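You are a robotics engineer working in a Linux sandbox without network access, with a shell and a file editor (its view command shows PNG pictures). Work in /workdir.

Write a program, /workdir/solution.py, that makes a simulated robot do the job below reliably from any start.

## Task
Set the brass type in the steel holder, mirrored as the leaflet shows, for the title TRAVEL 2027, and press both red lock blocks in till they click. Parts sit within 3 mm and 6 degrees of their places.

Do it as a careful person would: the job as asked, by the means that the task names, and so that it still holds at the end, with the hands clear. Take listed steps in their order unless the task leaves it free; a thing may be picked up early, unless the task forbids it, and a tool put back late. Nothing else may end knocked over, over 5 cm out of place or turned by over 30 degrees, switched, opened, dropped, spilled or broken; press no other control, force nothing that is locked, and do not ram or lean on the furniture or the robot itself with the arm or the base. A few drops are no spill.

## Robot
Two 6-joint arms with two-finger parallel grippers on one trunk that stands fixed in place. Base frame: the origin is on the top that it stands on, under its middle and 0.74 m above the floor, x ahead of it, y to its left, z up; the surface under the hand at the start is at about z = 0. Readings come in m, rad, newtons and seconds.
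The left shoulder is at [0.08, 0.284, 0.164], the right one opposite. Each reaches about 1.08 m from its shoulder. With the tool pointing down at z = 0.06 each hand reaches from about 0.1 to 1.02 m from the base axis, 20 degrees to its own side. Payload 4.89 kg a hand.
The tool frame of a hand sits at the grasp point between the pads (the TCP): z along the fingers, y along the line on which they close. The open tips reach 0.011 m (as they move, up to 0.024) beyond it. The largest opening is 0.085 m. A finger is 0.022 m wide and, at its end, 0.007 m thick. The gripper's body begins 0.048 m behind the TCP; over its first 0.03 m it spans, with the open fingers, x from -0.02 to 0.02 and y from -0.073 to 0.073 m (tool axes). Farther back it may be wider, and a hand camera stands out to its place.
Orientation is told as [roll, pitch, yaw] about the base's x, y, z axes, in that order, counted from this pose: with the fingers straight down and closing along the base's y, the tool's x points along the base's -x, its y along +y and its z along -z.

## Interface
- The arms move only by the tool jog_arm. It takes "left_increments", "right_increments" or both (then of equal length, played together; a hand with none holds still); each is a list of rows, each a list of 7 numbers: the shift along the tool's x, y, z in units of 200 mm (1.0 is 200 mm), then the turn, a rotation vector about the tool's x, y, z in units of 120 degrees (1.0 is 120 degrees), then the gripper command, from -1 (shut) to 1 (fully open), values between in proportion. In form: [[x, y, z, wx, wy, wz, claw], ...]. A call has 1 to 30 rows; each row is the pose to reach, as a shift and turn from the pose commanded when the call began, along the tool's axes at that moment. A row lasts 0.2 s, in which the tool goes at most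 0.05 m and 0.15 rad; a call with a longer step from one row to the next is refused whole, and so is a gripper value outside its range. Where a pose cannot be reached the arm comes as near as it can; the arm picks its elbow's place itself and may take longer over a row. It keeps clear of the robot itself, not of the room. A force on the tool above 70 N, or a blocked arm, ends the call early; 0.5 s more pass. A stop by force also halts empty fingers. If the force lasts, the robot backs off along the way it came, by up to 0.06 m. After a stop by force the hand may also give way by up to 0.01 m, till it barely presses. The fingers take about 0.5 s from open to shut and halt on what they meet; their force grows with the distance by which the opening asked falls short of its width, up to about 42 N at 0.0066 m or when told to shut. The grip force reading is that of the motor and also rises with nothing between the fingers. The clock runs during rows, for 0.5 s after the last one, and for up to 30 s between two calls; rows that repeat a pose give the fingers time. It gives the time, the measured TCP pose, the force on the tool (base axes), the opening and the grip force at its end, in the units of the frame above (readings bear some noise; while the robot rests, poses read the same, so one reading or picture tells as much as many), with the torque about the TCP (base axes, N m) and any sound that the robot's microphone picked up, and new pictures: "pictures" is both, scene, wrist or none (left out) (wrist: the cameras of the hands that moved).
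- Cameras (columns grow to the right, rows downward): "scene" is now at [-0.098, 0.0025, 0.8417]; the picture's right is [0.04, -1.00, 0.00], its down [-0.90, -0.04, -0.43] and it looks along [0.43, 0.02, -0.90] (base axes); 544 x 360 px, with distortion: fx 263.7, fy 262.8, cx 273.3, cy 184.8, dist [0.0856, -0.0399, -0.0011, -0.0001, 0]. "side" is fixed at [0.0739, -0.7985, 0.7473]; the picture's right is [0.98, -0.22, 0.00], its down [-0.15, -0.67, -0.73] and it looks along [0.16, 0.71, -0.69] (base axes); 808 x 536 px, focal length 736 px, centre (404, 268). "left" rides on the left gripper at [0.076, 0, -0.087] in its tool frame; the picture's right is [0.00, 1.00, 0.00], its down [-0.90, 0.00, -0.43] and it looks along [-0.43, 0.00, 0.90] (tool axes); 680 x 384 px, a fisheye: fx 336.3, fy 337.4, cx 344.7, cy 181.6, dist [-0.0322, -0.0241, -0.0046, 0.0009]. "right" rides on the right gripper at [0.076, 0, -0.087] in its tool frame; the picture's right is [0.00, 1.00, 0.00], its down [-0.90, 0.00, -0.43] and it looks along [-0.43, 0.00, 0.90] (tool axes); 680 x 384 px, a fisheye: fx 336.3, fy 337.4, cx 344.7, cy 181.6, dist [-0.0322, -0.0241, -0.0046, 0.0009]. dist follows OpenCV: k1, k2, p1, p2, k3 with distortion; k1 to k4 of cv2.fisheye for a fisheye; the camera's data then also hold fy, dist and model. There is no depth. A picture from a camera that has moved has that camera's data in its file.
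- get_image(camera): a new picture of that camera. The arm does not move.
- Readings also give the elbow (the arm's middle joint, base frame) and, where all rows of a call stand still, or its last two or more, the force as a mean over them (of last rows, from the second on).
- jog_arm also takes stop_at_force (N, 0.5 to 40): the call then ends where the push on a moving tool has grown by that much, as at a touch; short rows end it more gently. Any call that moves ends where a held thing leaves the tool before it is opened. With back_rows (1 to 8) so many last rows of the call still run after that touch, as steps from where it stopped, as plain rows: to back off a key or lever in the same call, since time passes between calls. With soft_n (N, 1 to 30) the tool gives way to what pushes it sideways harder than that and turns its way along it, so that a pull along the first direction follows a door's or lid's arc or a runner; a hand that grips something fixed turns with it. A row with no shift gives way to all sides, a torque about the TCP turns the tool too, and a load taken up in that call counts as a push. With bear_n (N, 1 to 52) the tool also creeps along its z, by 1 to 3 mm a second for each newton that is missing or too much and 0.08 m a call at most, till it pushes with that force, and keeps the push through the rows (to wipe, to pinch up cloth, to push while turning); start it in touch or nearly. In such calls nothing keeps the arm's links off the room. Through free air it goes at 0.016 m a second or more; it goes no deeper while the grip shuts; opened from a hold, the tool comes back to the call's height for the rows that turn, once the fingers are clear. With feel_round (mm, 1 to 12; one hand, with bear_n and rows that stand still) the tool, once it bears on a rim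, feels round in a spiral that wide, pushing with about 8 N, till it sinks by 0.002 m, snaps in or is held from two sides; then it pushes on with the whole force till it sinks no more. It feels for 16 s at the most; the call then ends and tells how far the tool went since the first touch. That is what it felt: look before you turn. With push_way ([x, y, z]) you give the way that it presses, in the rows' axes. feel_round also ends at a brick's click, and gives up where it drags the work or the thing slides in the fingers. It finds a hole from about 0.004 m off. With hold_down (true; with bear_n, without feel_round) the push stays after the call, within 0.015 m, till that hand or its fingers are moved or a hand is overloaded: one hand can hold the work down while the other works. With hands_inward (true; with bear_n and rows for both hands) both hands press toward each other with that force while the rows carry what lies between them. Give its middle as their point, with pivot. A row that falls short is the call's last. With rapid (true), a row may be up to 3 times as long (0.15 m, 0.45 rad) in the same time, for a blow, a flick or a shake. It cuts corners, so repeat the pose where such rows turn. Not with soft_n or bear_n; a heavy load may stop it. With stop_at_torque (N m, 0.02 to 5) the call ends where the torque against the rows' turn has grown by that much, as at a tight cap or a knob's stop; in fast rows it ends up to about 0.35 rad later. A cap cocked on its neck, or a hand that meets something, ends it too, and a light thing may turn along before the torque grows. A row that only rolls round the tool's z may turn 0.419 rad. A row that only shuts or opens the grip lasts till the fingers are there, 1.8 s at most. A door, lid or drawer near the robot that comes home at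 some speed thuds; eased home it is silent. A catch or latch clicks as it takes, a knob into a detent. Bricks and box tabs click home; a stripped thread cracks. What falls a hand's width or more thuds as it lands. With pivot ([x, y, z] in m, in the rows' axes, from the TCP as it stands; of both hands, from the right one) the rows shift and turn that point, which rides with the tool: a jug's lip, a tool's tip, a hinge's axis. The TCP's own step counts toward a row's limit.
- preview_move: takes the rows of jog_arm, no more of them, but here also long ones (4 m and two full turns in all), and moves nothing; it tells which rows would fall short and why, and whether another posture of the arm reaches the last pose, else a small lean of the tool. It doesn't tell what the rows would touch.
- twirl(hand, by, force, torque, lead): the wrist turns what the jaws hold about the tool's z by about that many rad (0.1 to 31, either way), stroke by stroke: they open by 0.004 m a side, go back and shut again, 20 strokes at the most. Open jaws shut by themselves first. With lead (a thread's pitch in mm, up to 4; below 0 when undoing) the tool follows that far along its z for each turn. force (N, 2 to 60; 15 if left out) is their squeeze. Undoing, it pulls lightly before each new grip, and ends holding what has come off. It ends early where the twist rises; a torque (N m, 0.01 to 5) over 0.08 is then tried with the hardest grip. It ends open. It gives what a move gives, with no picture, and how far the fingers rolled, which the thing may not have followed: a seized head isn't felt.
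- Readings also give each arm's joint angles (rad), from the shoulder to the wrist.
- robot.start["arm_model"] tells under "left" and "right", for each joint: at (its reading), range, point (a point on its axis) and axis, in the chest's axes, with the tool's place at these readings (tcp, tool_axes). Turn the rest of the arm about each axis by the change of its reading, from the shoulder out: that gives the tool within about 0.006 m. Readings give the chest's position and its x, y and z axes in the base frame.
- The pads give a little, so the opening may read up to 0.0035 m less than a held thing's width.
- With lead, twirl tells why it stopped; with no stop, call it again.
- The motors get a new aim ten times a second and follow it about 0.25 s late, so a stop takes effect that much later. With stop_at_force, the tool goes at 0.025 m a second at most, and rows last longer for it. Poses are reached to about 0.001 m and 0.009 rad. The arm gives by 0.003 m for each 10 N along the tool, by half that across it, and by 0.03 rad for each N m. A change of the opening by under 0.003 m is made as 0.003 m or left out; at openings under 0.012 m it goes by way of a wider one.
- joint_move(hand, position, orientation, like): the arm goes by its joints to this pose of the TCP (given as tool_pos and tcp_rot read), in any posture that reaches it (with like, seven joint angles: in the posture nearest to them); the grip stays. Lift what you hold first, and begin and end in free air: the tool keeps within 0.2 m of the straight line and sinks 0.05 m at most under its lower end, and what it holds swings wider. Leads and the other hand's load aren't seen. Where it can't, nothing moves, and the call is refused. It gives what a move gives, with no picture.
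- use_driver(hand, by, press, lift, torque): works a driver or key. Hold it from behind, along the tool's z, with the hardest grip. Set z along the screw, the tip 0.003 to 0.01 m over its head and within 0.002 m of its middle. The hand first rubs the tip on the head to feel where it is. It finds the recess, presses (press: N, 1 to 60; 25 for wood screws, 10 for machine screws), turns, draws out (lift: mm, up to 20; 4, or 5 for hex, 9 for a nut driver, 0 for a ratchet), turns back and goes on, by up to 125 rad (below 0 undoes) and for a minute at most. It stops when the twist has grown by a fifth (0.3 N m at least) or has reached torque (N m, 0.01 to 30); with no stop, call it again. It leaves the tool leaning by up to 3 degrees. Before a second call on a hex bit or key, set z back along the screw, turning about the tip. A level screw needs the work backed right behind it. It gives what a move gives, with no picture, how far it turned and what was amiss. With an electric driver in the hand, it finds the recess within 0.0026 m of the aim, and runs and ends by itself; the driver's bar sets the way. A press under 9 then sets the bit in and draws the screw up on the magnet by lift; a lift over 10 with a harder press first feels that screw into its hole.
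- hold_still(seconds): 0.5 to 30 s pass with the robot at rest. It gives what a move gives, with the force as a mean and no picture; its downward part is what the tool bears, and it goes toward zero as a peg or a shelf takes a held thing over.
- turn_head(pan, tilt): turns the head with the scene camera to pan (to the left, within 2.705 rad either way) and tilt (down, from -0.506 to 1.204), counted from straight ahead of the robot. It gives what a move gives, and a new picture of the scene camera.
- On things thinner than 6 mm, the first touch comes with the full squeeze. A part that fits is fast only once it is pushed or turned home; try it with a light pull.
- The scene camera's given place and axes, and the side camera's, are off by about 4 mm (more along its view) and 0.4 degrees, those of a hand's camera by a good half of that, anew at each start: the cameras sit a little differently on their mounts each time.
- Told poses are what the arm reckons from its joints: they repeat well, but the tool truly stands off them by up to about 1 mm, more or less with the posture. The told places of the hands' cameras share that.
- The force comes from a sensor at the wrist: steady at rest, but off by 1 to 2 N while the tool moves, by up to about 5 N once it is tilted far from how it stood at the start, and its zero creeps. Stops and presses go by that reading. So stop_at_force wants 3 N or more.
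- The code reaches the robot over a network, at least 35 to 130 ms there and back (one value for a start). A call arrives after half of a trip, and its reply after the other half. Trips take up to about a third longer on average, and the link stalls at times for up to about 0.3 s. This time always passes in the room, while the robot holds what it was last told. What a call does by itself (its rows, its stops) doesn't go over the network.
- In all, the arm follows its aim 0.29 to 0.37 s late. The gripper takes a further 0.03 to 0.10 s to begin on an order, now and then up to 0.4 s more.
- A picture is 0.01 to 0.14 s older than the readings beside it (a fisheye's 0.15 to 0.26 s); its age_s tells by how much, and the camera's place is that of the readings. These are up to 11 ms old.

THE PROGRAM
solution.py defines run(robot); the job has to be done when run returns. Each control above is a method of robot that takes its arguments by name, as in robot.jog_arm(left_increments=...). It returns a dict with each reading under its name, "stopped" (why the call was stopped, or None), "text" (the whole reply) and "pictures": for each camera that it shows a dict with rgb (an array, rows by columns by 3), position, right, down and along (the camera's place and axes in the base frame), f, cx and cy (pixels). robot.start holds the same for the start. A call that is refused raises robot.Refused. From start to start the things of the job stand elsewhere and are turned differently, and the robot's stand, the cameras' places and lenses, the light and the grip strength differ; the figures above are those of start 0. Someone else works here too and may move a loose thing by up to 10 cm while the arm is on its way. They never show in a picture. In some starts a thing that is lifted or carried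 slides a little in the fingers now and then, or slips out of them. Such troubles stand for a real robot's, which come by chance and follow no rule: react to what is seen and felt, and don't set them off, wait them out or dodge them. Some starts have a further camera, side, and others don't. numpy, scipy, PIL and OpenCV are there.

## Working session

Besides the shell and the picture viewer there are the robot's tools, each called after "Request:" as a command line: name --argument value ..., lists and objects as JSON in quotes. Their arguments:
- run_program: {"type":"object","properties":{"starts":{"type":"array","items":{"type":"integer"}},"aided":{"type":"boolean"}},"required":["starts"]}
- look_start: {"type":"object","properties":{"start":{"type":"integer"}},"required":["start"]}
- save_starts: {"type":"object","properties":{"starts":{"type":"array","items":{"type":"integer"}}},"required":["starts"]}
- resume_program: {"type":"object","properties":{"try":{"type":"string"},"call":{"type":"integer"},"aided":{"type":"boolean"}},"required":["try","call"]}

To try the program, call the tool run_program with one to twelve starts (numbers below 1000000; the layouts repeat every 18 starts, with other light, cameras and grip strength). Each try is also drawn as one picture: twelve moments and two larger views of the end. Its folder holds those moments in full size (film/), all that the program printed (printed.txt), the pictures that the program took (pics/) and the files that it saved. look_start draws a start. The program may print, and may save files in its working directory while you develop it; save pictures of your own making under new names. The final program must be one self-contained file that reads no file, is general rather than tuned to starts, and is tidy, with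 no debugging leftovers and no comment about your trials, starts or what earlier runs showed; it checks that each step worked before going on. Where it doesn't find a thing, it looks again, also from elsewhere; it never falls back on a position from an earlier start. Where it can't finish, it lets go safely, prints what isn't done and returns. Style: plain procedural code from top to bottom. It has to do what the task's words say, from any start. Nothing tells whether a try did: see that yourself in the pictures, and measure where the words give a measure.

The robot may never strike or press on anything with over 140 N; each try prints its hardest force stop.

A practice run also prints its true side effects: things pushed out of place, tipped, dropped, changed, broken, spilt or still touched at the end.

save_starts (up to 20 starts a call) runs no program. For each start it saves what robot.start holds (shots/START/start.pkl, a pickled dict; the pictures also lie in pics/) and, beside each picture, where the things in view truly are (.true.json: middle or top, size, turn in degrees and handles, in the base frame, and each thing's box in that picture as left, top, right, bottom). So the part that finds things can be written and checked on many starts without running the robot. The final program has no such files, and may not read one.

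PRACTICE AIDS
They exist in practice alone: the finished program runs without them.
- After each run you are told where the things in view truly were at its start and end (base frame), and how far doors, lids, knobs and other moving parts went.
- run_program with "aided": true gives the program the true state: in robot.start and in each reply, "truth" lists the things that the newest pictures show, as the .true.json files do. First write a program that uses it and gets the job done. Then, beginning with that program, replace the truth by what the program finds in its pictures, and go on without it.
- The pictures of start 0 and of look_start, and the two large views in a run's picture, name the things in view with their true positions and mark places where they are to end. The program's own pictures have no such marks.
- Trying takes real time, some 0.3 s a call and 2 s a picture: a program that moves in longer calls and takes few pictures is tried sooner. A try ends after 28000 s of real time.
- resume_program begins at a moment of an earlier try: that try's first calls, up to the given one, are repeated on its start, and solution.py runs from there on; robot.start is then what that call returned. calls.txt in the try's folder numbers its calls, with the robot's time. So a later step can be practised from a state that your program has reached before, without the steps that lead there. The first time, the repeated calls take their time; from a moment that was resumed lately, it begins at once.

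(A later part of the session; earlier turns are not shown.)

Request:
run_program --starts '[43,49,41,42,53,40,47,39,45,46,44,51]' --aided true

```text
start 43: the program ran to its end; ended at 1128 s after 709 calls; force stops 0; side effects: none; picture: runs/028_start43/film.png
truly, at the start (base frame, m): steel type holder middle [0.197, 0.015, 0.015], turned -102.0 degrees; letter t type middle [0.221, 0.214, 0.02], turned -90.0 degrees; letter r type middle [0.174, -0.324, 0.012], turned 15.0 degrees; letter a type middle [0.121, 0.248, 0.012], turned -19.0 degrees; letter v type middle [0.221, -0.174, 0.02], turned -90.0 degrees; letter e type middle [0.256, 0.369, 0.012], turned 17.0 degrees; letter l type middle [0.159, -0.226, 0.02], turned -90.0 degrees; diamond type middle [0.221, -0.226, 0.02], turned -90.0 degrees; figure two type middle [0.159, 0.214, 0.02], turned -90.0 degrees; figure nought type middle [0.216, 0.36, 0.012], turned 132.0 degrees; figure two type middle [0.221, -0.122, 0.02], turned -90.0 degrees; figure seven type middle [0.241, -0.325, 0.012], turned 12.0 degrees; diamond type middle [0.257, 0.242, 0.012], turned 177.0 degrees; red lock block middle [0.148, 0.365, 0.013], turned 126.0 degrees; red lock block middle [0.159, -0.278, 0.021], turned -90.0 degrees; type leaflet middle [0.431, 0.021, 0.133], turned -100.0 degrees
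truly, at the end (base frame, m): steel type holder middle [0.197, 0.015, 0.015], turned -102.0 degrees; letter t type middle [0.183, -0.04, 0.03], turned -102.0 degrees; letter r type middle [0.186, -0.022, 0.03], turned -102.0 degrees; letter a type middle [0.19, -0.004, 0.03], turned -102.0 degrees; letter v type middle [0.194, 0.013, 0.03], turned -102.0 degrees; letter e type middle [0.197, 0.031, 0.03], turned -102.0 degrees; letter l type middle [0.201, 0.049, 0.03], turned -102.0 degrees; diamond type middle [0.139, -0.031, 0.03], turned -102.0 degrees; figure two type middle [0.151, 0.022, 0.03], turned -102.0 degrees; figure nought type middle [0.147, 0.005, 0.03], turned 78.0 degrees; figure two type middle [0.143, -0.013, 0.03], turned -102.0 degrees; figure seven type middle [0.154, 0.04, 0.03], turned -102.0 degrees; diamond type middle [0.158, 0.057, 0.03], turned 78.0 degrees; red lock block middle [0.148, 0.41, 0.011], turned -102.0 degrees; red lock block middle [0.206, 0.069, 0.031], turned -102.0 degrees
690 Hitch with the lock: a part slipped out of the fingers.
1067 Hitch with the lock: the fingers did not close on the lock as they should.
1070 Hitch with the lock: a pose was out of reach.
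1072 Hitch with the lock: a pose was out of reach.
1074 Hitch with the lock: a pose was out of reach.
1076 Hitch with the lock: a pose was out of reach.
1077 Hitch with the lock: a pose was out of reach.
1079 Hitch with the lock: a pose was out of reach.
1081 Hitch with the lock: a pose was out of reach.
1082 Hitch with the lock: a pose was out of reach.
1084 Hitch with the lock: a pose was out of reach.
1086 Hitch with the lock: a pose was out of reach.
1088 Hitch with the lock: a pose was out of reach.
1128 Not done: the lock is not set.
1128 real 1150.909586906433

start 49: the program ran to its end; ended at 1068 s after 553 calls; force stops 0; side effects: none; picture: runs/028_start49/film.png
truly, at the start (base frame, m): steel type holder middle [0.185, -0.081, 0.015], turned -20.0 degrees; letter t type middle [0.276, 0.137, 0.009], turned -175.0 degrees; letter r type middle [0.174, -0.417, 0.012], turned 77.0 degrees; letter a type middle [0.159, 0.166, 0.02], turned -90.0 degrees; letter v type middle [0.221, -0.274, 0.02], turned -90.0 degrees; letter e type middle [0.221, 0.218, 0.02], turned -90.0 degrees; letter l type middle [0.241, -0.429, 0.012], turned -60.0 degrees; diamond type middle [0.221, -0.326, 0.02], turned -90.0 degrees; figure two type middle [0.159, 0.114, 0.02], turned -90.0 degrees; figure nought type middle [0.185, 0.256, 0.012], turned 73.0 degrees; figure two type middle [0.221, -0.222, 0.02], turned -90.0 degrees; figure seven type middle [0.159, -0.274, 0.02], turned -90.0 degrees; diamond type middle [0.221, 0.062, 0.02], turned -90.0 degrees; red lock block middle [0.25, 0.26, 0.013], turned -69.0 degrees; red lock block middle [0.159, -0.378, 0.021], turned -90.0 degrees; teal t-shirt middle [0.433, -0.68, 0.03], its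 own corners (two of the hem, then the upper outer ends) [[0.356, -0.659, 0.002], [0.422, -0.709, 0.005], [0.421, -0.766, 0.001], [0.378, -0.591, 0.001]], the middle of its top edge [0.532, -0.705, 0.009], 18% lying open
truly, at the end (base frame, m): steel type holder middle [0.185, -0.081, 0.015], turned -20.0 degrees; letter t type middle [0.238, -0.103, 0.03], turned -20.0 degrees; letter r type middle [0.221, -0.097, 0.03], turned -20.0 degrees; letter a type middle [0.204, -0.091, 0.03], turned -20.0 degrees; letter v type middle [0.187, -0.085, 0.03], turned -20.0 degrees; letter e type middle [0.17, -0.079, 0.03], turned -20.0 degrees; letter l type middle [0.153, -0.072, 0.03], turned -20.0 degrees; diamond type middle [0.138, -0.114, 0.03], turned -20.0 degrees; figure two type middle [0.172, -0.126, 0.03], turned -20.0 degrees; figure nought type middle [0.189, -0.132, 0.03], turned -20.0 degrees; figure two type middle [0.206, -0.138, 0.03], turned -20.0 degrees; figure seven type middle [0.155, -0.12, 0.03], turned -20.0 degrees; diamond type middle [0.223, -0.145, 0.03], turned 160.0 degrees; red lock block middle [0.133, -0.065, 0.031], turned -20.0 degrees; red lock block middle [0.118, -0.106, 0.031], turned 160.0 degrees
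1068 real 1054.6487865447998

start 41: the program ran to its end; ended at 1568 s after 812 calls; force stops 0; side effects: none; picture: runs/028_start41/film.png
truly, at the start (base frame, m): steel type holder middle [0.156, 0.034, 0.015], turned 95.0 degrees; letter t type middle [0.232, 0.36, 0.012], turned -145.0 degrees; letter r type middle [0.221, -0.278, 0.02], turned -90.0 degrees; letter a type middle [0.159, 0.266, 0.02], turned -90.0 degrees; letter v type middle [0.221, -0.174, 0.02], turned -90.0 degrees; letter e type middle [0.165, 0.36, 0.012], turned 57.0 degrees; letter l type middle [0.121, -0.299, 0.012], turned 7.0 degrees; diamond type middle [0.221, -0.226, 0.02], turned -90.0 degrees; figure two type middle [0.258, 0.276, 0.012], turned 172.0 degrees; figure nought type middle [0.257, 0.213, 0.012], turned -2.0 degrees; figure two type middle [0.166, -0.329, 0.012], turned -105.0 degrees; figure seven type middle [0.159, -0.174, 0.02], turned -90.0 degrees; diamond type middle [0.221, 0.162, 0.02], turned -90.0 degrees; red lock block middle [0.159, 0.318, 0.021], turned -90.0 degrees; red lock block middle [0.159, -0.278, 0.021], turned -90.0 degrees; type leaflet middle [0.433, 0.095, 0.133], turned -95.0 degrees
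truly, at the end (base frame, m): steel type holder middle [0.156, 0.034, 0.015], turned 95.0 degrees; letter t type middle [0.154, 0.091, 0.03], turned 95.0 degrees; letter r type middle [0.156, 0.073, 0.03], turned 95.0 degrees; letter a type middle [0.157, 0.055, 0.03], turned 95.0 degrees; letter v type middle [0.159, 0.037, 0.03], turned 95.0 degrees; letter e type middle [0.16, 0.019, 0.03], turned 95.0 degrees; letter l type middle [0.162, 0.001, 0.03], turned 95.0 degrees; diamond type middle [0.206, 0.005, 0.03], turned -85.0 degrees; figure two type middle [0.199, 0.077, 0.03], turned 95.0 degrees; figure nought type middle [0.201, 0.059, 0.03], turned 95.0 degrees; figure two type middle [0.203, 0.041, 0.03], turned 95.0 degrees; figure seven type middle [0.204, 0.023, 0.03], turned 95.0 degrees; diamond type middle [0.198, 0.095, 0.03], turned -85.0 degrees; red lock block middle [0.207, -0.016, 0.031], turned 95.0 degrees; red lock block middle [0.164, -0.02, 0.031], turned -86.0 degrees
236 Hitch with the A: a part slipped out of the fingers.
289 Hitch with the A: a part slipped out of the fingers.
771 Hitch with the 2: a part slipped out of the fingers.
1056 Hitch with the 7: a part slipped out of the fingers.
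1416 Hitch with the lock: it did not go into the channel.
1568 real 1615.1346485614777

start 42: the program ran to its end; ended at 1169 s after 587 calls; force stops 0; side effects: none; picture: runs/028_start42/film.png
truly, at the start (base frame, m): steel type holder middle [0.192, 0.066, 0.015], turned -90.0 degrees; letter t type middle [0.221, 0.264, 0.02], turned -90.0 degrees; letter r type middle [0.229, -0.225, 0.02], turned -88.0 degrees; letter a type middle [0.159, 0.316, 0.02], turned -90.0 degrees; letter v type middle [0.225, -0.121, 0.02], turned -88.0 degrees; letter e type middle [0.221, 0.368, 0.02], turned -90.0 degrees; letter l type middle [0.131, -0.271, 0.012], turned -44.0 degrees; diamond type middle [0.227, -0.173, 0.02], turned -88.0 degrees; figure two type middle [0.171, 0.409, 0.012], turned -109.0 degrees; figure nought type middle [0.221, 0.316, 0.02], turned -90.0 degrees; figure two type middle [0.224, -0.069, 0.02], turned -88.0 degrees; figure seven type middle [0.214, -0.28, 0.009], turned 145.0 degrees; diamond type middle [0.102, 0.192, 0.009], turned -176.0 degrees; red lock block middle [0.236, 0.412, 0.013], turned 62.0 degrees; red lock block middle [0.167, -0.227, 0.021], turned -88.0 degrees; type leaflet middle [0.434, 0.087, 0.133], turned -73.0 degrees
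truly, at the end (base frame, m): steel type holder middle [0.192, 0.066, 0.015], turned -90.0 degrees; letter t type middle [0.189, 0.009, 0.03], turned -90.0 degrees; letter r type middle [0.189, 0.027, 0.03], turned -90.0 degrees; letter a type middle [0.189, 0.045, 0.03], turned -90.0 degrees; letter v type middle [0.189, 0.063, 0.03], turned -90.0 degrees; letter e type middle [0.19, 0.081, 0.03], turned -90.0 degrees; letter l type middle [0.189, 0.099, 0.03], turned -90.0 degrees; diamond type middle [0.146, 0.099, 0.03], turned -90.0 degrees; figure two type middle [0.145, 0.063, 0.03], turned -90.0 degrees; figure nought type middle [0.145, 0.045, 0.03], turned -90.0 degrees; figure two type middle [0.145, 0.027, 0.03], turned -90.0 degrees; figure seven type middle [0.146, 0.081, 0.03], turned -90.0 degrees; diamond type middle [0.145, 0.009, 0.03], turned -90.0 degrees; red lock block middle [0.146, 0.121, 0.031], turned 90.0 degrees; red lock block middle [0.19, 0.12, 0.031], turned -90.0 degrees
1169 real 1162.400664806366

start 53: the program ran to its end; ended at 901 s after 492 calls; force stops 0; side effects: none; picture: runs/028_start53/film.png
truly, at the start (base frame, m): steel type holder middle [0.218, -0.041, 0.015], turned -86.0 degrees; letter t type middle [0.221, 0.164, 0.02], turned -90.0 degrees; letter r type middle [0.159, -0.38, 0.012], turned -123.0 degrees; letter a type middle [0.159, 0.216, 0.02], turned -90.0 degrees; letter v type middle [0.112, -0.186, 0.012], turned -77.0 degrees; letter e type middle [0.221, 0.268, 0.02], turned -90.0 degrees; letter l type middle [0.159, -0.276, 0.02], turned -90.0 degrees; diamond type middle [0.221, -0.276, 0.02], turned -90.0 degrees; figure two type middle [0.159, 0.164, 0.02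], turned -90.0 degrees; figure nought type middle [0.221, 0.216, 0.02], turned -90.0 degrees; figure two type middle [0.221, -0.172, 0.02], turned -90.0 degrees; figure seven type middle [0.159, -0.224, 0.02], turned -90.0 degrees; diamond type middle [0.15, 0.318, 0.012], turned -159.0 degrees; red lock block middle [0.239, 0.309, 0.013], turned 170.0 degrees; red lock block middle [0.238, -0.377, 0.013], turned 28.0 degrees; type leaflet middle [0.431, -0.009, 0.133], turned -89.0 degrees
truly, at the end (base frame, m): steel type holder middle [0.218, -0.041, 0.015], turned -86.0 degrees; letter t type middle [0.219, -0.098, 0.03], turned -86.0 degrees; letter r type middle [0.218, -0.08, 0.03], turned -86.0 degrees; letter a type middle [0.216, -0.062, 0.03], turned -86.0 degrees; letter v type middle [0.215, -0.044, 0.03], turned -86.0 degrees; letter e type middle [0.214, -0.026, 0.03], turned -86.0 degrees; letter l type middle [0.213, -0.008, 0.03], turned -86.0 degrees; diamond type middle [0.175, -0.1, 0.03], turned -86.0 degrees; figure two type middle [0.172, -0.046, 0.03], turned -86.0 degrees; figure nought type middle [0.172, -0.064, 0.03], turned -86.0 degrees; figure two type middle [0.173, -0.082, 0.03], turned -86.0 degrees; figure seven type middle [0.17, -0.029, 0.03], turned -86.0 degrees; diamond type middle [0.169, -0.011, 0.03], turned -86.0 degrees; red lock block middle [0.168, 0.011, 0.031], turned -86.0 degrees; red lock block middle [0.212, 0.014, 0.031], turned 94.0 degrees
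304 Hitch with the A: a part slipped out of the fingers.
900 real 909.1392135620117

start 40: the program ran to its end; ended at 863 s after 482 calls; force stops 0; side effects: none; picture: runs/028_start40/film.png
truly, at the start (base frame, m): steel type holder middle [0.182, 0.022, 0.015], turned -83.0 degrees; letter t type middle [0.221, 0.214, 0.02], turned -90.0 degrees; letter r type middle [0.159, -0.279, 0.02], turned -91.0 degrees; letter a type middle [0.159, 0.266, 0.02], turned -90.0 degrees; letter v type middle [0.221, -0.174, 0.02], turned -90.0 degrees; letter e type middle [0.157, 0.36, 0.012], turned 18.0 degrees; letter l type middle [0.159, -0.226, 0.02], turned -90.0 degrees; diamond type middle [0.221, -0.226, 0.02], turned -90.0 degrees; figure two type middle [0.121, 0.268, 0.012], turned -164.0 degrees; figure nought type middle [0.221, 0.266, 0.02], turned -90.0 degrees; figure two type middle [0.221, -0.122, 0.02], turned -90.0 degrees; figure seven type middle [0.258, -0.242, 0.012], turned -179.0 degrees; diamond type middle [0.221, 0.162, 0.02], turned -90.0 degrees; red lock block middle [0.259, 0.363, 0.013], turned -166.0 degrees; red lock block middle [0.193, -0.318, 0.013], turned -177.0 degrees; type leaflet middle [0.426, 0.01, 0.133], turned -100.0 degrees
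truly, at the end (base frame, m): steel type holder middle [0.182, 0.022, 0.015], turned -83.0 degrees; letter t type middle [0.186, -0.035, 0.03], turned -83.0 degrees; letter r type middle [0.184, -0.017, 0.03], turned -83.0 degrees; letter a type middle [0.182, 0.001, 0.03], turned -83.0 degrees; letter v type middle [0.18, 0.019, 0.03], turned -83.0 degrees; letter e type middle [0.177, 0.037, 0.03], turned -83.0 degrees; letter l type middle [0.175, 0.055, 0.03], turned -83.0 degrees; diamond type middle [0.132, 0.049, 0.03], turned -83.0 degrees; figure two type middle [0.136, 0.014, 0.03], turned -83.0 degrees; figure nought type middle [0.138, -0.004, 0.03], turned -83.0 degrees; figure two type middle [0.14, -0.022, 0.03], turned -83.0 degrees; figure seven type middle [0.134, 0.031, 0.03], turned -83.0 degrees; diamond type middle [0.142, -0.04, 0.03], turned -83.0 degrees; red lock block middle [0.129, 0.071, 0.031], turned -83.0 degrees; red lock block middle [0.173, 0.076, 0.031], turned -84.0 degrees
572 Hitch with the 0: it does not sit in its place.
862 real 907.112099647522

start 47: the program ran to its end; ended at 898 s after 480 calls; force stops 0; side effects: none; picture: runs/028_start47/film.png
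truly, at the start (base frame, m): steel type holder middle [0.192, 0.024, 0.015], turned -90.0 degrees; letter t type middle [0.221, 0.214, 0.02], turned -90.0 degrees; letter r type middle [0.221, -0.278, 0.02], turned -90.0 degrees; letter a type middle [0.159, 0.266, 0.02], turned -90.0 degrees; letter v type middle [0.221, -0.174, 0.02], turned -90.0 degrees; letter e type middle [0.158, 0.375, 0.009], turned -91.0 degrees; letter l type middle [0.143, -0.322, 0.012], turned 30.0 degrees; diamond type middle [0.221, -0.226, 0.02], turned -90.0 degrees; figure two type middle [0.159, 0.214, 0.02], turned -90.0 degrees; figure nought type middle [0.221, 0.266, 0.02], turned -90.0 degrees; figure two type middle [0.256, -0.138, 0.012], turned 4.0 degrees; figure seven type middle [0.159, -0.174, 0.02], turned -90.0 degrees; diamond type middle [0.221, 0.162, 0.02], turned -90.0 degrees; red lock block middle [0.205, 0.366, 0.013], turned 131.0 degrees; red lock block middle [0.241, -0.328, 0.013], turned -82.0 degrees; type leaflet middle [0.441, 0.009, 0.133], turned -72.0 degrees
truly, at the end (base frame, m): steel type holder middle [0.192, 0.024, 0.015], turned -90.0 degrees; letter t type middle [0.189, -0.033, 0.03], turned -90.0 degrees; letter r type middle [0.189, -0.015, 0.03], turned -90.0 degrees; letter a type middle [0.189, 0.003, 0.03], turned -90.0 degrees; letter v type middle [0.189, 0.021, 0.03], turned -90.0 degrees; letter e type middle [0.189, 0.039, 0.03], turned -90.0 degrees; letter l type middle [0.189, 0.057, 0.03], turned -90.0 degrees; diamond type middle [0.145, -0.032, 0.03], turned -90.0 degrees; figure two type middle [0.145, -0.014, 0.03], turned -90.0 degrees; figure nought type middle [0.145, 0.004, 0.03], turned -90.0 degrees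; figure two type middle [0.145, 0.022, 0.03], turned -90.0 degrees; figure seven type middle [0.145, 0.04, 0.03], turned -90.0 degrees; diamond type middle [0.145, 0.058, 0.03], turned -90.0 degrees; red lock block middle [0.189, 0.079, 0.031], turned 89.0 degrees; red lock block middle [0.145, 0.079, 0.031], turned -90.0 degrees
552 Hitch with the lock: the lock is not where it was seen.
898 real 902.2757313251495

start 39: the program ran to its end; ended at 994 s after 499 calls; force stops 0; side effects: none; picture: runs/028_start39/film.png
truly, at the start (base frame, m): steel type holder middle [0.184, 0.005, 0.015], turned -5.0 degrees; letter t type middle [0.148, 0.363, 0.012], turned 64.0 degrees; letter r type middle [0.221, -0.278, 0.02], turned -90.0 degrees; letter a type middle [0.154, 0.259, 0.02], turned -78.0 degrees; letter v type middle [0.221, -0.174, 0.02], turned -90.0 degrees; letter e type middle [0.21, 0.368, 0.012], turned -116.0 degrees; letter l type middle [0.159, -0.226, 0.02], turned -90.0 degrees; diamond type middle [0.221, -0.226, 0.02], turned -90.0 degrees; figure two type middle [0.127, 0.149, 0.012], turned 96.0 degrees; figure nought type middle [0.215, 0.272, 0.02], turned -78.0 degrees; figure two type middle [0.221, -0.122, 0.02], turned -90.0 degrees; figure seven type middle [0.159, -0.174, 0.02], turned -90.0 degrees; diamond type middle [0.236, 0.17, 0.02], turned -78.0 degrees; red lock block middle [0.143, 0.31, 0.021], turned -78.0 degrees; red lock block middle [0.218, -0.324, 0.013], turned -16.0 degrees; type leaflet middle [0.429, 0.048, 0.133], turned -92.0 degrees
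truly, at the end (base frame, m): steel type holder middle [0.184, 0.005, 0.015], turned -5.0 degrees; letter t type middle [0.24, -0.002, 0.03], turned -5.0 degrees; letter r type middle [0.222, -0.001, 0.03], turned -5.0 degrees; letter a type middle [0.205, 0.001, 0.03], turned -5.0 degrees; letter v type middle [0.187, 0.002, 0.03], turned -5.0 degrees; letter e type middle [0.169, 0.004, 0.03], turned -5.0 degrees; letter l type middle [0.151, 0.005, 0.03], turned -5.0 degrees; diamond type middle [0.237, -0.046, 0.03], turned -5.0 degrees; figure two type middle [0.219, -0.044, 0.03], turned -5.0 degrees; figure nought type middle [0.201, -0.043, 0.03], turned -5.0 degrees; figure two type middle [0.183, -0.041, 0.03], turned -5.0 degrees; figure seven type middle [0.165, -0.04, 0.03], turned -5.0 degrees; diamond type middle [0.147, -0.038, 0.03], turned 175.0 degrees; red lock block middle [0.126, -0.037, 0.031], turned 176.0 degrees; red lock block middle [0.129, 0.007, 0.031], turned 175.0 degrees
343 Hitch with the E: a part slipped out of the fingers.
560 Hitch with the diamond: a part slipped out of the fingers.
994 real 1094.6091420650482

start 45: the program ran to its end; ended at 928 s after 524 calls; force stops 0; side effects: none; picture: runs/028_start45/film.png
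truly, at the start (base frame, m): steel type holder middle [0.229, 0.012, 0.015], turned -88.0 degrees; letter t type middle [0.221, 0.214, 0.02], turned -90.0 degrees; letter r type middle [0.13, -0.33, 0.012], turned -49.0 degrees; letter a type middle [0.159, 0.266, 0.02], turned -90.0 degrees; letter v type middle [0.221, -0.174, 0.02], turned -90.0 degrees; letter e type middle [0.151, 0.368, 0.012], turned -6.0 degrees; letter l type middle [0.159, -0.226, 0.02], turned -90.0 degrees; diamond type middle [0.221, -0.226, 0.02], turned -90.0 degrees; figure two type middle [0.159, 0.214, 0.02], turned -90.0 degrees; figure nought type middle [0.224, 0.36, 0.012], turned 49.0 degrees; figure two type middle [0.1, -0.138, 0.009], turned 2.0 degrees; figure seven type middle [0.159, -0.174, 0.02], turned -90.0 degrees; diamond type middle [0.221, 0.162, 0.02], turned -90.0 degrees; red lock block middle [0.159, 0.318, 0.021], turned -90.0 degrees; red lock block middle [0.159, -0.278, 0.021], turned -90.0 degrees; type leaflet middle [0.438, -0.011, 0.133], turned -93.0 degrees
truly, at the end (base frame, m): steel type holder middle [0.229, 0.012, 0.015], turned -88.0 degrees; letter t type middle [0.228, -0.045, 0.03], turned -88.0 degrees; letter r type middle [0.228, -0.027, 0.03], turned -88.0 degrees; letter a type middle [0.227, -0.009, 0.03], turned -88.0 degrees; letter v type middle [0.227, 0.009, 0.03], turned -88.0 degrees; letter e type middle [0.226, 0.027, 0.03], turned -88.0 degrees; letter l type middle [0.225, 0.045, 0.03], turned -88.0 degrees; diamond type middle [0.184, -0.047, 0.03], turned -88.0 degrees; figure two type middle [0.182, 0.007, 0.03], turned -88.0 degrees; figure nought type middle [0.183, -0.011, 0.03], turned 92.0 degrees; figure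 two type middle [0.184, -0.029, 0.03], turned -88.0 degrees; figure seven type middle [0.182, 0.025, 0.03], turned -88.0 degrees; diamond type middle [0.181, 0.043, 0.03], turned -88.0 degrees; red lock block middle [0.18, 0.065, 0.031], turned 92.0 degrees; red lock block middle [0.224, 0.066, 0.031], turned -88.0 degrees
928 real 910.4635541439056

start 46: the program ran to its end; ended at 1084 s after 580 calls; force stops 0; side effects: none; picture: runs/028_start46/film.png
truly, at the start (base frame, m): steel type holder middle [0.202, -0.068, 0.015], turned 82.0 degrees; letter t type middle [0.221, 0.114, 0.02], turned -90.0 degrees; letter r type middle [0.169, -0.426, 0.012], turned -64.0 degrees; letter a type middle [0.159, 0.166, 0.02], turned -90.0 degrees; letter v type middle [0.121, -0.292, 0.012], turned 13.0 degrees; letter e type middle [0.221, 0.218, 0.02], turned -90.0 degrees; letter l type middle [0.159, -0.326, 0.02], turned -90.0 degrees; diamond type middle [0.263, -0.305, 0.012], turned 23.0 degrees; figure two type middle [0.221, 0.264, 0.012], turned 2.0 degrees; figure nought type middle [0.221, 0.166, 0.02], turned -90.0 degrees; figure two type middle [0.221, -0.222, 0.02], turned -90.0 degrees; figure seven type middle [0.259, -0.225, 0.012], turned 166.0 degrees; diamond type middle [0.156, 0.268, 0.012], turned -118.0 degrees; red lock block middle [0.159, 0.218, 0.021], turned -90.0 degrees; red lock block middle [0.256, -0.415, 0.013], turned -34.0 degrees; type leaflet middle [0.422, -0.126, 0.133], turned -97.0 degrees
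truly, at the end (base frame, m): steel type holder middle [0.202, -0.068, 0.015], turned 82.0 degrees; letter t type middle [0.214, -0.012, 0.03], turned 82.0 degrees; letter r type middle [0.211, -0.03, 0.03], turned 82.0 degrees; letter a type middle [0.208, -0.048, 0.03], turned 82.0 degrees; letter v type middle [0.206, -0.066, 0.03], turned 82.0 degrees; letter e type middle [0.203, -0.084, 0.03], turned 82.0 degrees; letter l type middle [0.201, -0.101, 0.03], turned 82.0 degrees; diamond type middle [0.257, -0.019, 0.03], turned -98.0 degrees; figure two type middle [0.25, -0.072, 0.03], turned 82.0 degrees; figure nought type middle [0.252, -0.055, 0.03], turned -98.0 degrees; figure two type middle [0.254, -0.037, 0.03], turned 82.0 degrees; figure seven type middle [0.246, -0.09, 0.03], turned 82.0 degrees; diamond type middle [0.244, -0.108, 0.03], turned -98.0 degrees; red lock block middle [0.241, -0.129, 0.031], turned -98.0 degrees; red lock block middle [0.197, -0.123, 0.031], turned -98.0 degrees
444 Hitch with the E: a part slipped out of the fingers.
608 Hitch with the lock: the lock is not where it was seen.
760 Hitch with the diamond: a part slipped out of the fingers.
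1084 real 1085.2523093223572

start 44: the program ran to its end; ended at 1099 s after 429 calls; force stops 0; side effects: none; picture: runs/028_start44/film.png
truly, at the start (base frame, m): steel type holder middle [0.164, 0.0, 0.015], turned 175.0 degrees; letter t type middle [0.221, 0.214, 0.02], turned -90.0 degrees; letter r type middle [0.177, -0.328, 0.012], turned 23.0 degrees; letter a type middle [0.159, 0.266, 0.02], turned -90.0 degrees; letter v type middle [0.121, -0.248, 0.012], turned 178.0 degrees; letter e type middle [0.221, 0.318, 0.02], turned -90.0 degrees; letter l type middle [0.159, -0.226, 0.02], turned -90.0 degrees; diamond type middle [0.221, -0.226, 0.02], turned -90.0 degrees; figure two type middle [0.159, 0.214, 0.02], turned -90.0 degrees; figure nought type middle [0.175, 0.371, 0.012], turned -152.0 degrees; figure two type middle [0.221, -0.122, 0.02], turned -90.0 degrees; figure seven type middle [0.159, -0.174, 0.02], turned -90.0 degrees; diamond type middle [0.121, 0.139, 0.012], turned -91.0 degrees; red lock block middle [0.222, 0.361, 0.013], turned 167.0 degrees; red lock block middle [0.127, -0.32, 0.013], turned 108.0 degrees; type leaflet middle [0.42, 0.055, 0.133], turned -107.0 degrees
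truly, at the end (base frame, m): steel type holder middle [0.164, 0.0, 0.015], turned 175.0 degrees; letter t type middle [0.108, 0.008, 0.03], turned 175.0 degrees; letter r type middle [0.125, 0.006, 0.03], turned 175.0 degrees; letter a type middle [0.149, 0.005, 0.034], turned 178.0 degrees; letter v type middle [0.121, -0.248, 0.012], turned 178.0 degrees; letter e type middle [0.221, 0.318, 0.02], turned -90.0 degrees; letter l type middle [0.159, -0.226, 0.02], turned -90.0 degrees; diamond type middle [0.221, -0.226, 0.02], turned -90.0 degrees; figure two type middle [0.159, 0.214, 0.02], turned -90.0 degrees; figure nought type middle [0.175, 0.371, 0.012], turned -152.0 degrees; figure two type middle [0.221, -0.122, 0.02], turned -90.0 degrees; figure seven type middle [0.159, -0.174, 0.02], turned -90.0 degrees; diamond type middle [0.121, 0.139, 0.012], turned -91.0 degrees; red lock block middle [0.222, 0.361, 0.013], turned 167.0 degrees; red lock block middle [0.127, -0.32, 0.013], turned 108.0 degrees
77 Hitch with the T: a part slipped out of the fingers.
320 Hitch with the A: a part slipped out of the fingers.
373 Hitch with the A: a part slipped out of the fingers.
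459 Hitch with the A: the fingers did not close on the brass as they should.
500 Hitch with the A: the brass is not where it was seen.
586 Hitch with the A: the brass is not where it was seen.
636 Hitch with the A: the brass is not where it was seen.
686 Hitch with the A: the brass is not where it was seen.
773 Hitch with the A: the brass is not where it was seen.
821 Hitch with the A: the brass is not where it was seen.
895 Hitch with the A: the brass is not where it was seen.
943 Hitch with the A: the brass is not where it was seen.
991 Hitch with the A: the brass is not where it was seen.
1065 Hitch with the A: the brass is not where it was seen.
1098 Not done: the A is not set.
1098 Not done: the V is not set.
1098 Not done: the E is not set.
1098 Not done: the L is not set.
1098 Not done: the lock is not set.
1098 Not done: the diamond is not set.
1098 Not done: the 2 is not set.
1098 Not done: the 0 is not set.
1098 Not done: the 2 is not set.
1098 Not done: the 7 is not set.
1098 Not done: the diamond is not set.
1098 Not done: the lock is not set.
1098 real 1328.5580356121063

start 51: the program ran to its end; ended at 841 s after 435 calls; force stops 0; side effects: none; picture: runs/028_start51/film.png
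truly, at the start (base frame, m): steel type holder middle [0.208, 0.026, 0.015], turned 21.0 degrees; letter t type middle [0.221, 0.214, 0.02], turned -90.0 degrees; letter r type middle [0.22, -0.319, 0.012], turned -117.0 degrees; letter a type middle [0.159, 0.266, 0.02], turned -90.0 degrees; letter v type middle [0.221, -0.174, 0.02], turned -90.0 degrees; letter e type middle [0.212, 0.364, 0.012], turned 152.0 degrees; letter l type middle [0.143, -0.321, 0.012], turned 137.0 degrees; diamond type middle [0.121, -0.151, 0.012], turned -173.0 degrees; figure two type middle [0.159, 0.214, 0.02], turned -90.0 degrees; figure nought type middle [0.258, 0.257, 0.012], turned 3.0 degrees; figure two type middle [0.221, -0.122, 0.02], turned -90.0 degrees; figure seven type middle [0.117, -0.194, 0.012], turned 93.0 degrees; diamond type middle [0.221, 0.162, 0.02], turned -90.0 degrees; red lock block middle [0.159, 0.318, 0.021], turned -90.0 degrees; red lock block middle [0.159, -0.278, 0.021], turned -90.0 degrees; type leaflet middle [0.43, 0.022, 0.133], turned -89.0 degrees
truly, at the end (base frame, m): steel type holder middle [0.208, 0.026, 0.015], turned 21.0 degrees; letter t type middle [0.263, 0.044, 0.03], turned 21.0 degrees; letter r type middle [0.246, 0.037, 0.03], turned 21.0 degrees; letter a type middle [0.229, 0.031, 0.03], turned 21.0 degrees; letter v type middle [0.212, 0.025, 0.03], turned 21.0 degrees; letter e type middle [0.195, 0.018, 0.03], turned 21.0 degrees; letter l type middle [0.178, 0.012, 0.03], turned 21.0 degrees; diamond type middle [0.278, 0.003, 0.03], turned -159.0 degrees; figure two type middle [0.228, -0.017, 0.03], turned 21.0 degrees; figure nought type middle [0.244, -0.01, 0.03], turned 21.0 degrees; figure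 two type middle [0.261, -0.004, 0.03], turned 21.0 degrees; figure seven type middle [0.211, -0.023, 0.03], turned 21.0 degrees; diamond type middle [0.194, -0.029, 0.03], turned 21.0 degrees; red lock block middle [0.158, 0.004, 0.031], turned -159.0 degrees; red lock block middle [0.174, -0.037, 0.031], turned 20.0 degrees
841 real 848.843590259552
```

```bash
cd /workdir; awk '$1+0>=640 || /^Hitch/' runs/028_start43/trace.txt | cut -c1-260 | tail -120
```

```text
 640.1 l   refit(view, diamond[256.9 241.9  11.5] y-3.1 up[0. 0. 1.] s0.98) -> diamond[257.1 242.1  11.5] y-3.3 up[0. 0. 1.] s0.99
 643.4 l   touch([254.1 242.2  37. ]) -> 0.0000
 646.1 l insert(slot:diamond)
 651.6 l   refit(view, diamond[159.7  61.1  71.2] y-101.8 up[0. 0. 1.] s0.00) -> diamond[159.5  60.6  71.2] y-102.7 up[0. 0. 1.] s0.98
 655.1 l   touch([159.1  62.4  53.4]) -> 0.0014
 657.4 l   touch([158.   57.2  55.6], 4, 0.0015) -> 0.0027
 660.1 l   refit(view, diamond[158.3  56.5  29.5] y-101.7 up[0. 0. 1.] s0.00) -> diamond[158.3  56.8  29.5] y-102.0 up[0. 0. 1.] s1.00
 661.5 l examine(lock[147.9 364.4  13. ] y125.2 up[-0.  0.  1.] s0.73?)
 670.6   stock 4 views [lock[147.5 359.4  21.1] y94.0 up[-0.1 -1.  -0.3] s0.48?] gone []
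 670.6 l turn_up(lock[147.5 359.4  21.1] y94.0 up[-0.1 -1.  -0.3] s0.48)
 670.6 l move_aside(lock[147.5 359.4  21.1] y94.0 up[-0.1 -1.  -0.3] s0.48)
 670.6 l hand_over(lock[147.5 359.4  21.1] y94.0 up[-0.1 -1.  -0.3] s0.48)
 670.6 l turn_up(lock[147.5 359.4  21.1] y94.0 up[-0.1 -1.  -0.3] s0.48)
 670.6 l move_aside(lock[147.5 359.4  21.1] y94.0 up[-0.1 -1.  -0.3] s0.48)
 670.6 l pick(lock[147.5 359.4  21.1] y94.0 up[-0.1 -1.  -0.3] s0.48, 5.9710, 0.6283, 0.0000)
 681.8 l   refit(view, lock[147.5 359.4  21.1] y94.0 up[-0.1 -1.  -0.3] s0.48) -> lock[147.4 359.1  21.1] y90.0 up[-0.1 -1.  -0.3] s0.58
 684.9 l   touch([174.7 348.2  42. ]) -> 0.0000
 686.7 l   touch([159.8 354.1  42. ]) -> 0.0000
 687.5 l   touch([159.8 354.1  42. ]) -> 0.0000
 689.9     jog {} [172.4 349.3  86.7] w 0.0 stopped in row 3 (left hand): the held thing left the tool; the commanded pose is now the measured one []
Hitch with the lock: a part slipped out of the fingers.
 698.4   stock 4 views 0 views gone []
 698.4 l survey()
 718.6   stock 7 views 0 views gone []
 718.6 l change_hands()
 767.1 r survey()
 780.4   stock 7 views 0 views gone []
 780.4 r change_hands()
 830.8 l survey()
 842.4   stock 6 views 0 views gone []
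 842.4 l change_hands()
 878.5 r survey()
 890.1   stock 6 views 0 views gone []
 890.1 r change_hands()
 928.0 l survey()
 942.9   stock 8 views 0 views gone []
 942.9 l change_hands()
 986.9 r survey()
1002.2   stock 8 views [lock[145.  402.    8.7] y160.6 up[ 0.3 -0.3 -0.9] s0.58?] gone []
1002.2 r change_hands()
1042.8 l examine(lock[145.  402.    8.7] y160.6 up[ 0.3 -0.3 -0.9] s0.58?)
1050.1   stock 3 views [lock[145.8 401.8  14.4] y82.7 up[0.1 0.9 0.3] s0.43?] gone []
1050.1 l turn_up(lock[145.8 401.8  14.4] y82.7 up[0.1 0.9 0.3] s0.43)
1050.1 l move_aside(lock[145.8 401.8  14.4] y82.7 up[0.1 0.9 0.3] s0.43)
1050.1 l hand_over(lock[145.8 401.8  14.4] y82.7 up[0.1 0.9 0.3] s0.43)
1050.1 l turn_up(lock[145.8 401.8  14.4] y82.7 up[0.1 0.9 0.3] s0.43)
1050.1 l move_aside(lock[145.8 401.8  14.4] y82.7 up[0.1 0.9 0.3] s0.43)
1050.1 l hand_over(lock[145.8 401.8  14.4] y82.7 up[0.1 0.9 0.3] s0.43)
1050.1 l turn_up(lock[145.8 401.8  14.4] y82.7 up[0.1 0.9 0.3] s0.43)
1050.1 l move_aside(lock[145.8 401.8  14.4] y82.7 up[0.1 0.9 0.3] s0.43)
1050.1 l pick(lock[145.8 401.8  14.4] y82.7 up[0.1 0.9 0.3] s0.43, 6.0224, 0.6283, 0.0080)
1060.0 l   refit(view, lock[145.8 401.8  14.4] y82.7 up[0.1 0.9 0.3] s0.43) -> lock[146.  401.1  14.3] y84.2 up[0.1 0.9 0.3] s0.46
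1063.4 l   touch([180.9 392.7  31.8]) -> 0.0000
1065.3 l   touch([157.6 398.3  31.8]) -> 0.0128
1066.2 l   touch([170.  395.2  31.8]) -> 0.0000
Hitch with the lock: the fingers did not close on the lock as they should.
Hitch with the lock: a pose was out of reach.
Hitch with the lock: a pose was out of reach.
Hitch with the lock: a pose was out of reach.
Hitch with the lock: a pose was out of reach.
Hitch with the lock: a pose was out of reach.
Hitch with the lock: a pose was out of reach.
Hitch with the lock: a pose was out of reach.
Hitch with the lock: a pose was out of reach.
Hitch with the lock: a pose was out of reach.
Hitch with the lock: a pose was out of reach.
Hitch with the lock: a pose was out of reach.
1109.8 l   refit(view, T[182.6 -39.7  29.5] y-101.8 up[0. 0. 1.] s0.00) -> T[182.9 -40.4  29.5] y-101.6 up[0. 0. 1.] s0.99
1109.8 l   refit(view, R[186.3 -22.1  29.5] y-101.8 up[0. 0. 1.] s0.00) -> R[186.2 -22.3  29.5] y-102.3 up[0. 0. 1.] s0.99
1109.8 l   refit(view, A[190.   -4.4  29.5] y-101.8 up[0. 0. 1.] s0.00) -> A[190.   -4.4  29.5] y-101.9 up[0. 0. 1.] s0.99
1109.8 l   refit(view, V[193.7  13.2  29.5] y-101.8 up[0. 0. 1.] s0.00) -> V[193.7  13.3  29.5] y-101.9 up[0. 0. 1.] s0.99
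1109.8 l   refit(view, E[197.4  30.8  29.5] y-101.8 up[0. 0. 1.] s0.00) -> E[197.4  30.8  29.5] y-101.5 up[0. 0. 1.] s0.99
1109.8 l   refit(view, L[201.1  48.4  29.5] y-101.8 up[0. 0. 1.] s0.00) -> L[201.   48.6  29.5] y-101.7 up[0. 0. 1.] s0.99
1109.8 l   refit(view, lock[205.4  69.   31. ] y-101.8 up[0. 0. 1.] s0.00) -> lock[205.3  69.1  31.1] y-99.6 up[0. 0. 1.] s0.79
1109.8 l   refit(view, diamond[139.5 -30.6  29.5] y-101.8 up[0. 0. 1.] s0.00) -> diamond[139.  -31.2  29.5] y-102.3 up[0. 0. 1.] s0.99
1109.8 l   refit(view, 2[143.2 -13.   29.5] y-101.8 up[0. 0. 1.] s0.00) -> 2[143.  -13.1  29.5] y-102.3 up[0. 0. 1.] s0.99
1109.8 l   refit(view, 0[146.9   4.6  29.5] y-101.8 up[0. 0. 1.] s0.00) -> 0[146.7   4.6  29.5] y-102.0 up[0. 0. 1.] s0.98
1109.8 l   refit(view, 2[150.6  22.2  29.5] y-101.8 up[0. 0. 1.] s0.00) -> 2[150.3  22.3  29.5] y-102.1 up[0. 0. 1.] s0.99
1109.8 l   refit(view, 7[154.3  39.8  29.5] y-101.8 up[0. 0. 1.] s0.00) -> 7[153.8  39.8  29.5] y-101.6 up[0. 0. 1.] s0.99
1109.8 l   refit(view, diamond[158.   57.4  29.5] y-101.8 up[0. 0. 1.] s0.00) -> diamond[158.2  57.5  29.5] y-101.3 up[0. 0. 1.] s0.99
```

```bash
cd /workdir; grep -n "" runs/028_start44/trace.txt | cut -c1-260 | sed -n 40,150p
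```

```text
40: 298.4 r pick(A[159.5 266.   19.5] y-90.6 up[0. 0. 1.] s0.98, -1.5816, 0, -0.0030)
41: 304.4 r   refit(view, A[159.5 266.   19.5] y-90.6 up[0. 0. 1.] s0.98) -> A[159.3 265.8  19.5] y-89.5 up[0. 0. 1.] s0.97
42: 307.6 r   touch([159.2 268.8  45. ]) -> 0.0000
43: 310.2 r insert(slot:A)
44: 319.8     jog {'pictures': 'wrist'} [149.9   3.9  97.8] w 0.0 stopped in row 3 (right hand): the held thing left the tool; the commanded pose is now the measured one []
45:Hitch with the A: a part slipped out of the fingers.
46: 335.0   stock 4 views [brass[144.3   4.9  34.8] y170.6 up[-0.  -0.8  0.6] s0.49?] gone []
47: 335.0 r examine(brass[144.3   4.9  34.8] y170.6 up[-0.  -0.8  0.6] s0.49?)
48: 359.7   stock 4 views [brass[144.3   5.   34.6] y-9.7 up[0.1 0.8 0.6] s0.49?] gone []
49: 359.7 r turn_up(brass[144.3   5.   34.6] y-9.7 up[0.1 0.8 0.6] s0.49)
50: 359.7 r move_aside(brass[144.3   5.   34.6] y-9.7 up[0.1 0.8 0.6] s0.49)
51: 359.7 r pick(brass[144.3   5.   34.6] y-9.7 up[0.1 0.8 0.6] s0.49, 2.9726, 0.0000, 0.0000)
52: 367.4 r   refit(view, brass[144.3   5.   34.6] y-9.7 up[0.1 0.8 0.6] s0.49) -> brass[145.    4.4  34.5] y-8.6 up[0.1 0.8 0.6] s0.52
53: 370.4 r   touch([145.    4.4  60. ]) -> 0.0000
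54: 373.3     jog {} [145.2   3.9  96.9] w 0.0 stopped in row 3 (right hand): the held thing left the tool; the commanded pose is now the measured one []
55:Hitch with the A: a part slipped out of the fingers.
56: 389.4   stock 4 views [brass[146.2  10.8  27. ] y-89.8 up[-0.2  1.   0.1] s0.34?] gone []
57: 389.4 r examine(brass[146.2  10.8  27. ] y-89.8 up[-0.2  1.   0.1] s0.34?)
58: 413.8   stock 4 views [brass[147.1   7.3  34.6] y-5.5 up[0.1 0.7 0.7] s0.49?] gone []
59: 413.8 r turn_up(brass[147.1   7.3  34.6] y-5.5 up[0.1 0.7 0.7] s0.49)
60: 413.8 r move_aside(brass[147.1   7.3  34.6] y-5.5 up[0.1 0.7 0.7] s0.49)
61: 413.8 r hand_over(brass[147.1   7.3  34.6] y-5.5 up[0.1 0.7 0.7] s0.49)
62: 413.8 r change_hands()
63: 447.6 l turn_up(brass[147.1   7.3  34.6] y-5.5 up[0.1 0.7 0.7] s0.49)
64: 447.6 l move_aside(brass[147.1   7.3  34.6] y-5.5 up[0.1 0.7 0.7] s0.49)
65: 447.6 l pick(brass[147.1   7.3  34.6] y-5.5 up[0.1 0.7 0.7] s0.49, 3.0458, 0.0000, 0.0000)
66: 454.3 l   refit(view, brass[147.1   7.3  34.6] y-5.5 up[0.1 0.7 0.7] s0.49) -> brass[146.7   8.5  34.6] y-3.8 up[0.1 0.7 0.7] s0.49
67: 457.4 l   touch([146.7   8.5  60.1]) -> 0.0000
68:Hitch with the A: the fingers did not close on the brass as they should.
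69: 475.9   stock 4 views [brass[145.9   9.5  31.6] y82.5 up[0.6 0.2 0.8] s0.30?] gone []
70: 475.9 l examine(brass[145.9   9.5  31.6] y82.5 up[0.6 0.2 0.8] s0.30?)
71: 499.6   stock 4 views 0 views gone []
72:Hitch with the A: the brass is not where it was seen.
73: 518.2   stock 4 views 0 views gone []
74: 518.2 l survey()
75: 546.1   stock 7 views [brass[148.2   6.2  35.2] y-4.0 up[-0.3  0.6  0.8] s0.44?] gone []
76: 546.1 l examine(brass[148.2   6.2  35.2] y-4.0 up[-0.3  0.6  0.8] s0.44?)
77: 585.6   stock 4 views 0 views gone []
78:Hitch with the A: the brass is not where it was seen.
79: 603.4   stock 4 views [brass[147.4   6.2  33.7] y178.0 up[-0.1 -0.6  0.8] s0.38?] gone []
80: 603.4 l examine(brass[147.4   6.2  33.7] y178.0 up[-0.1 -0.6  0.8] s0.38?)
81: 635.7   stock 4 views 0 views gone []
82:Hitch with the A: the brass is not where it was seen.
83: 653.2   stock 4 views [brass[147.6   6.2  33.6] y176.5 up[ 0.2 -0.6  0.8] s0.40?] gone []
84: 653.2 l examine(brass[147.6   6.2  33.6] y176.5 up[ 0.2 -0.6  0.8] s0.40?)
85: 686.2   stock 4 views 0 views gone []
86:Hitch with the A: the brass is not where it was seen.
87: 704.1   stock 4 views 0 views gone []
88: 704.1 l survey()
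89: 737.0   stock 7 views [V[ 118.3 -247.9    7.4] y177.4 up[0. 0. 1.] s0.94?, brass[146.2   6.7  32.4] y-105.9 up[ 0.9  0.1 -0.4] s0.40?] gone []
90: 737.0 l examine(brass[146.2   6.7  32.4] y-105.9 up[ 0.9  0.1 -0.4] s0.40?)
91: 773.2   stock 4 views 0 views gone []
92:Hitch with the A: the brass is not where it was seen.
93: 790.0   stock 4 views [brass[148.1   5.9  34.1] y-2.6 up[-0.1  0.6  0.8] s0.42?] gone []
94: 790.0 l examine(brass[148.1   5.9  34.1] y-2.6 up[-0.1  0.6  0.8] s0.42?)
95: 820.9   stock 4 views 0 views gone []
96:Hitch with the A: the brass is not where it was seen.
97: 838.0   stock 4 views 0 views gone []
98: 838.0 l survey()
99: 869.0   stock 6 views [diamond[ 218.9 -224.1   23.5] y89.8 up[0. 0. 1.] s0.99, V[ 120.4 -246.8   11.5] y177.5 up[0. 0. 1.] s0.95, brass[149.2   6.4  33.6] y0.0 up[0.1 0.6 0.8] s0.57?] gone []
100: 869.0 l examine(brass[149.2   6.4  33.6] y0.0 up[0.1 0.6 0.8] s0.57?)
101: 895.4   stock 4 views 0 views gone []
102:Hitch with the A: the brass is not where it was seen.
103: 912.6   stock 4 views [brass[147.2   6.2  32.2] y-5.8 up[-0.2  0.6  0.8] s0.37?] gone []
104: 912.6 l examine(brass[147.2   6.2  32.2] y-5.8 up[-0.2  0.6  0.8] s0.37?)
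105: 942.9   stock 4 views 0 views gone []
106:Hitch with the A: the brass is not where it was seen.
107: 960.2   stock 4 views [brass[148.3   6.   34.2] y-1.6 up[-0.1  0.6  0.8] s0.41?] gone []
108: 960.2 l examine(brass[148.3   6.   34.2] y-1.6 up[-0.1  0.6  0.8] s0.41?)
109: 991.0   stock 4 views 0 views gone []
110:Hitch with the A: the brass is not where it was seen.
111:1008.5   stock 4 views 0 views gone []
112:1008.5 l survey()
113:1038.4   stock 6 views [brass[149.    6.6  34.3] y-0.1 up[0.1 0.6 0.8] s0.53?] gone []
114:1038.4 l examine(brass[149.    6.6  34.3] y-0.1 up[0.1 0.6 0.8] s0.53?)
115:1065.3   stock 4 views 0 views gone []
116:Hitch with the A: the brass is not where it was seen.
117:1082.3 l   refit(view, T[106.8   9.1  29.5] y175.0 up[0. 0. 1.] s0.00) -> T[106.4   8.9  29.5] y175.0 up[0. 0. 1.] s0.99
118:1082.3 l   refit(view, R[124.7   7.5  29.5] y175.0 up[0. 0. 1.] s0.00) -> R[124.4   7.   29.5] y174.4 up[0. 0. 1.] s0.99
119:Not done: the A is not set.
120:Not done: the V is not set.
121:Not done: the E is not set.
122:Not done: the L is not set.
123:Not done: the lock is not set.
124:Not done: the diamond is not set.
125:Not done: the 2 is not set.
126:Not done: the 0 is not set.
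127:Not done: the 2 is not set.
128:Not done: the 7 is not set.
129:Not done: the diamond is not set.
130:Not done: the lock is not set.
131:real 1328.5580356121063
```

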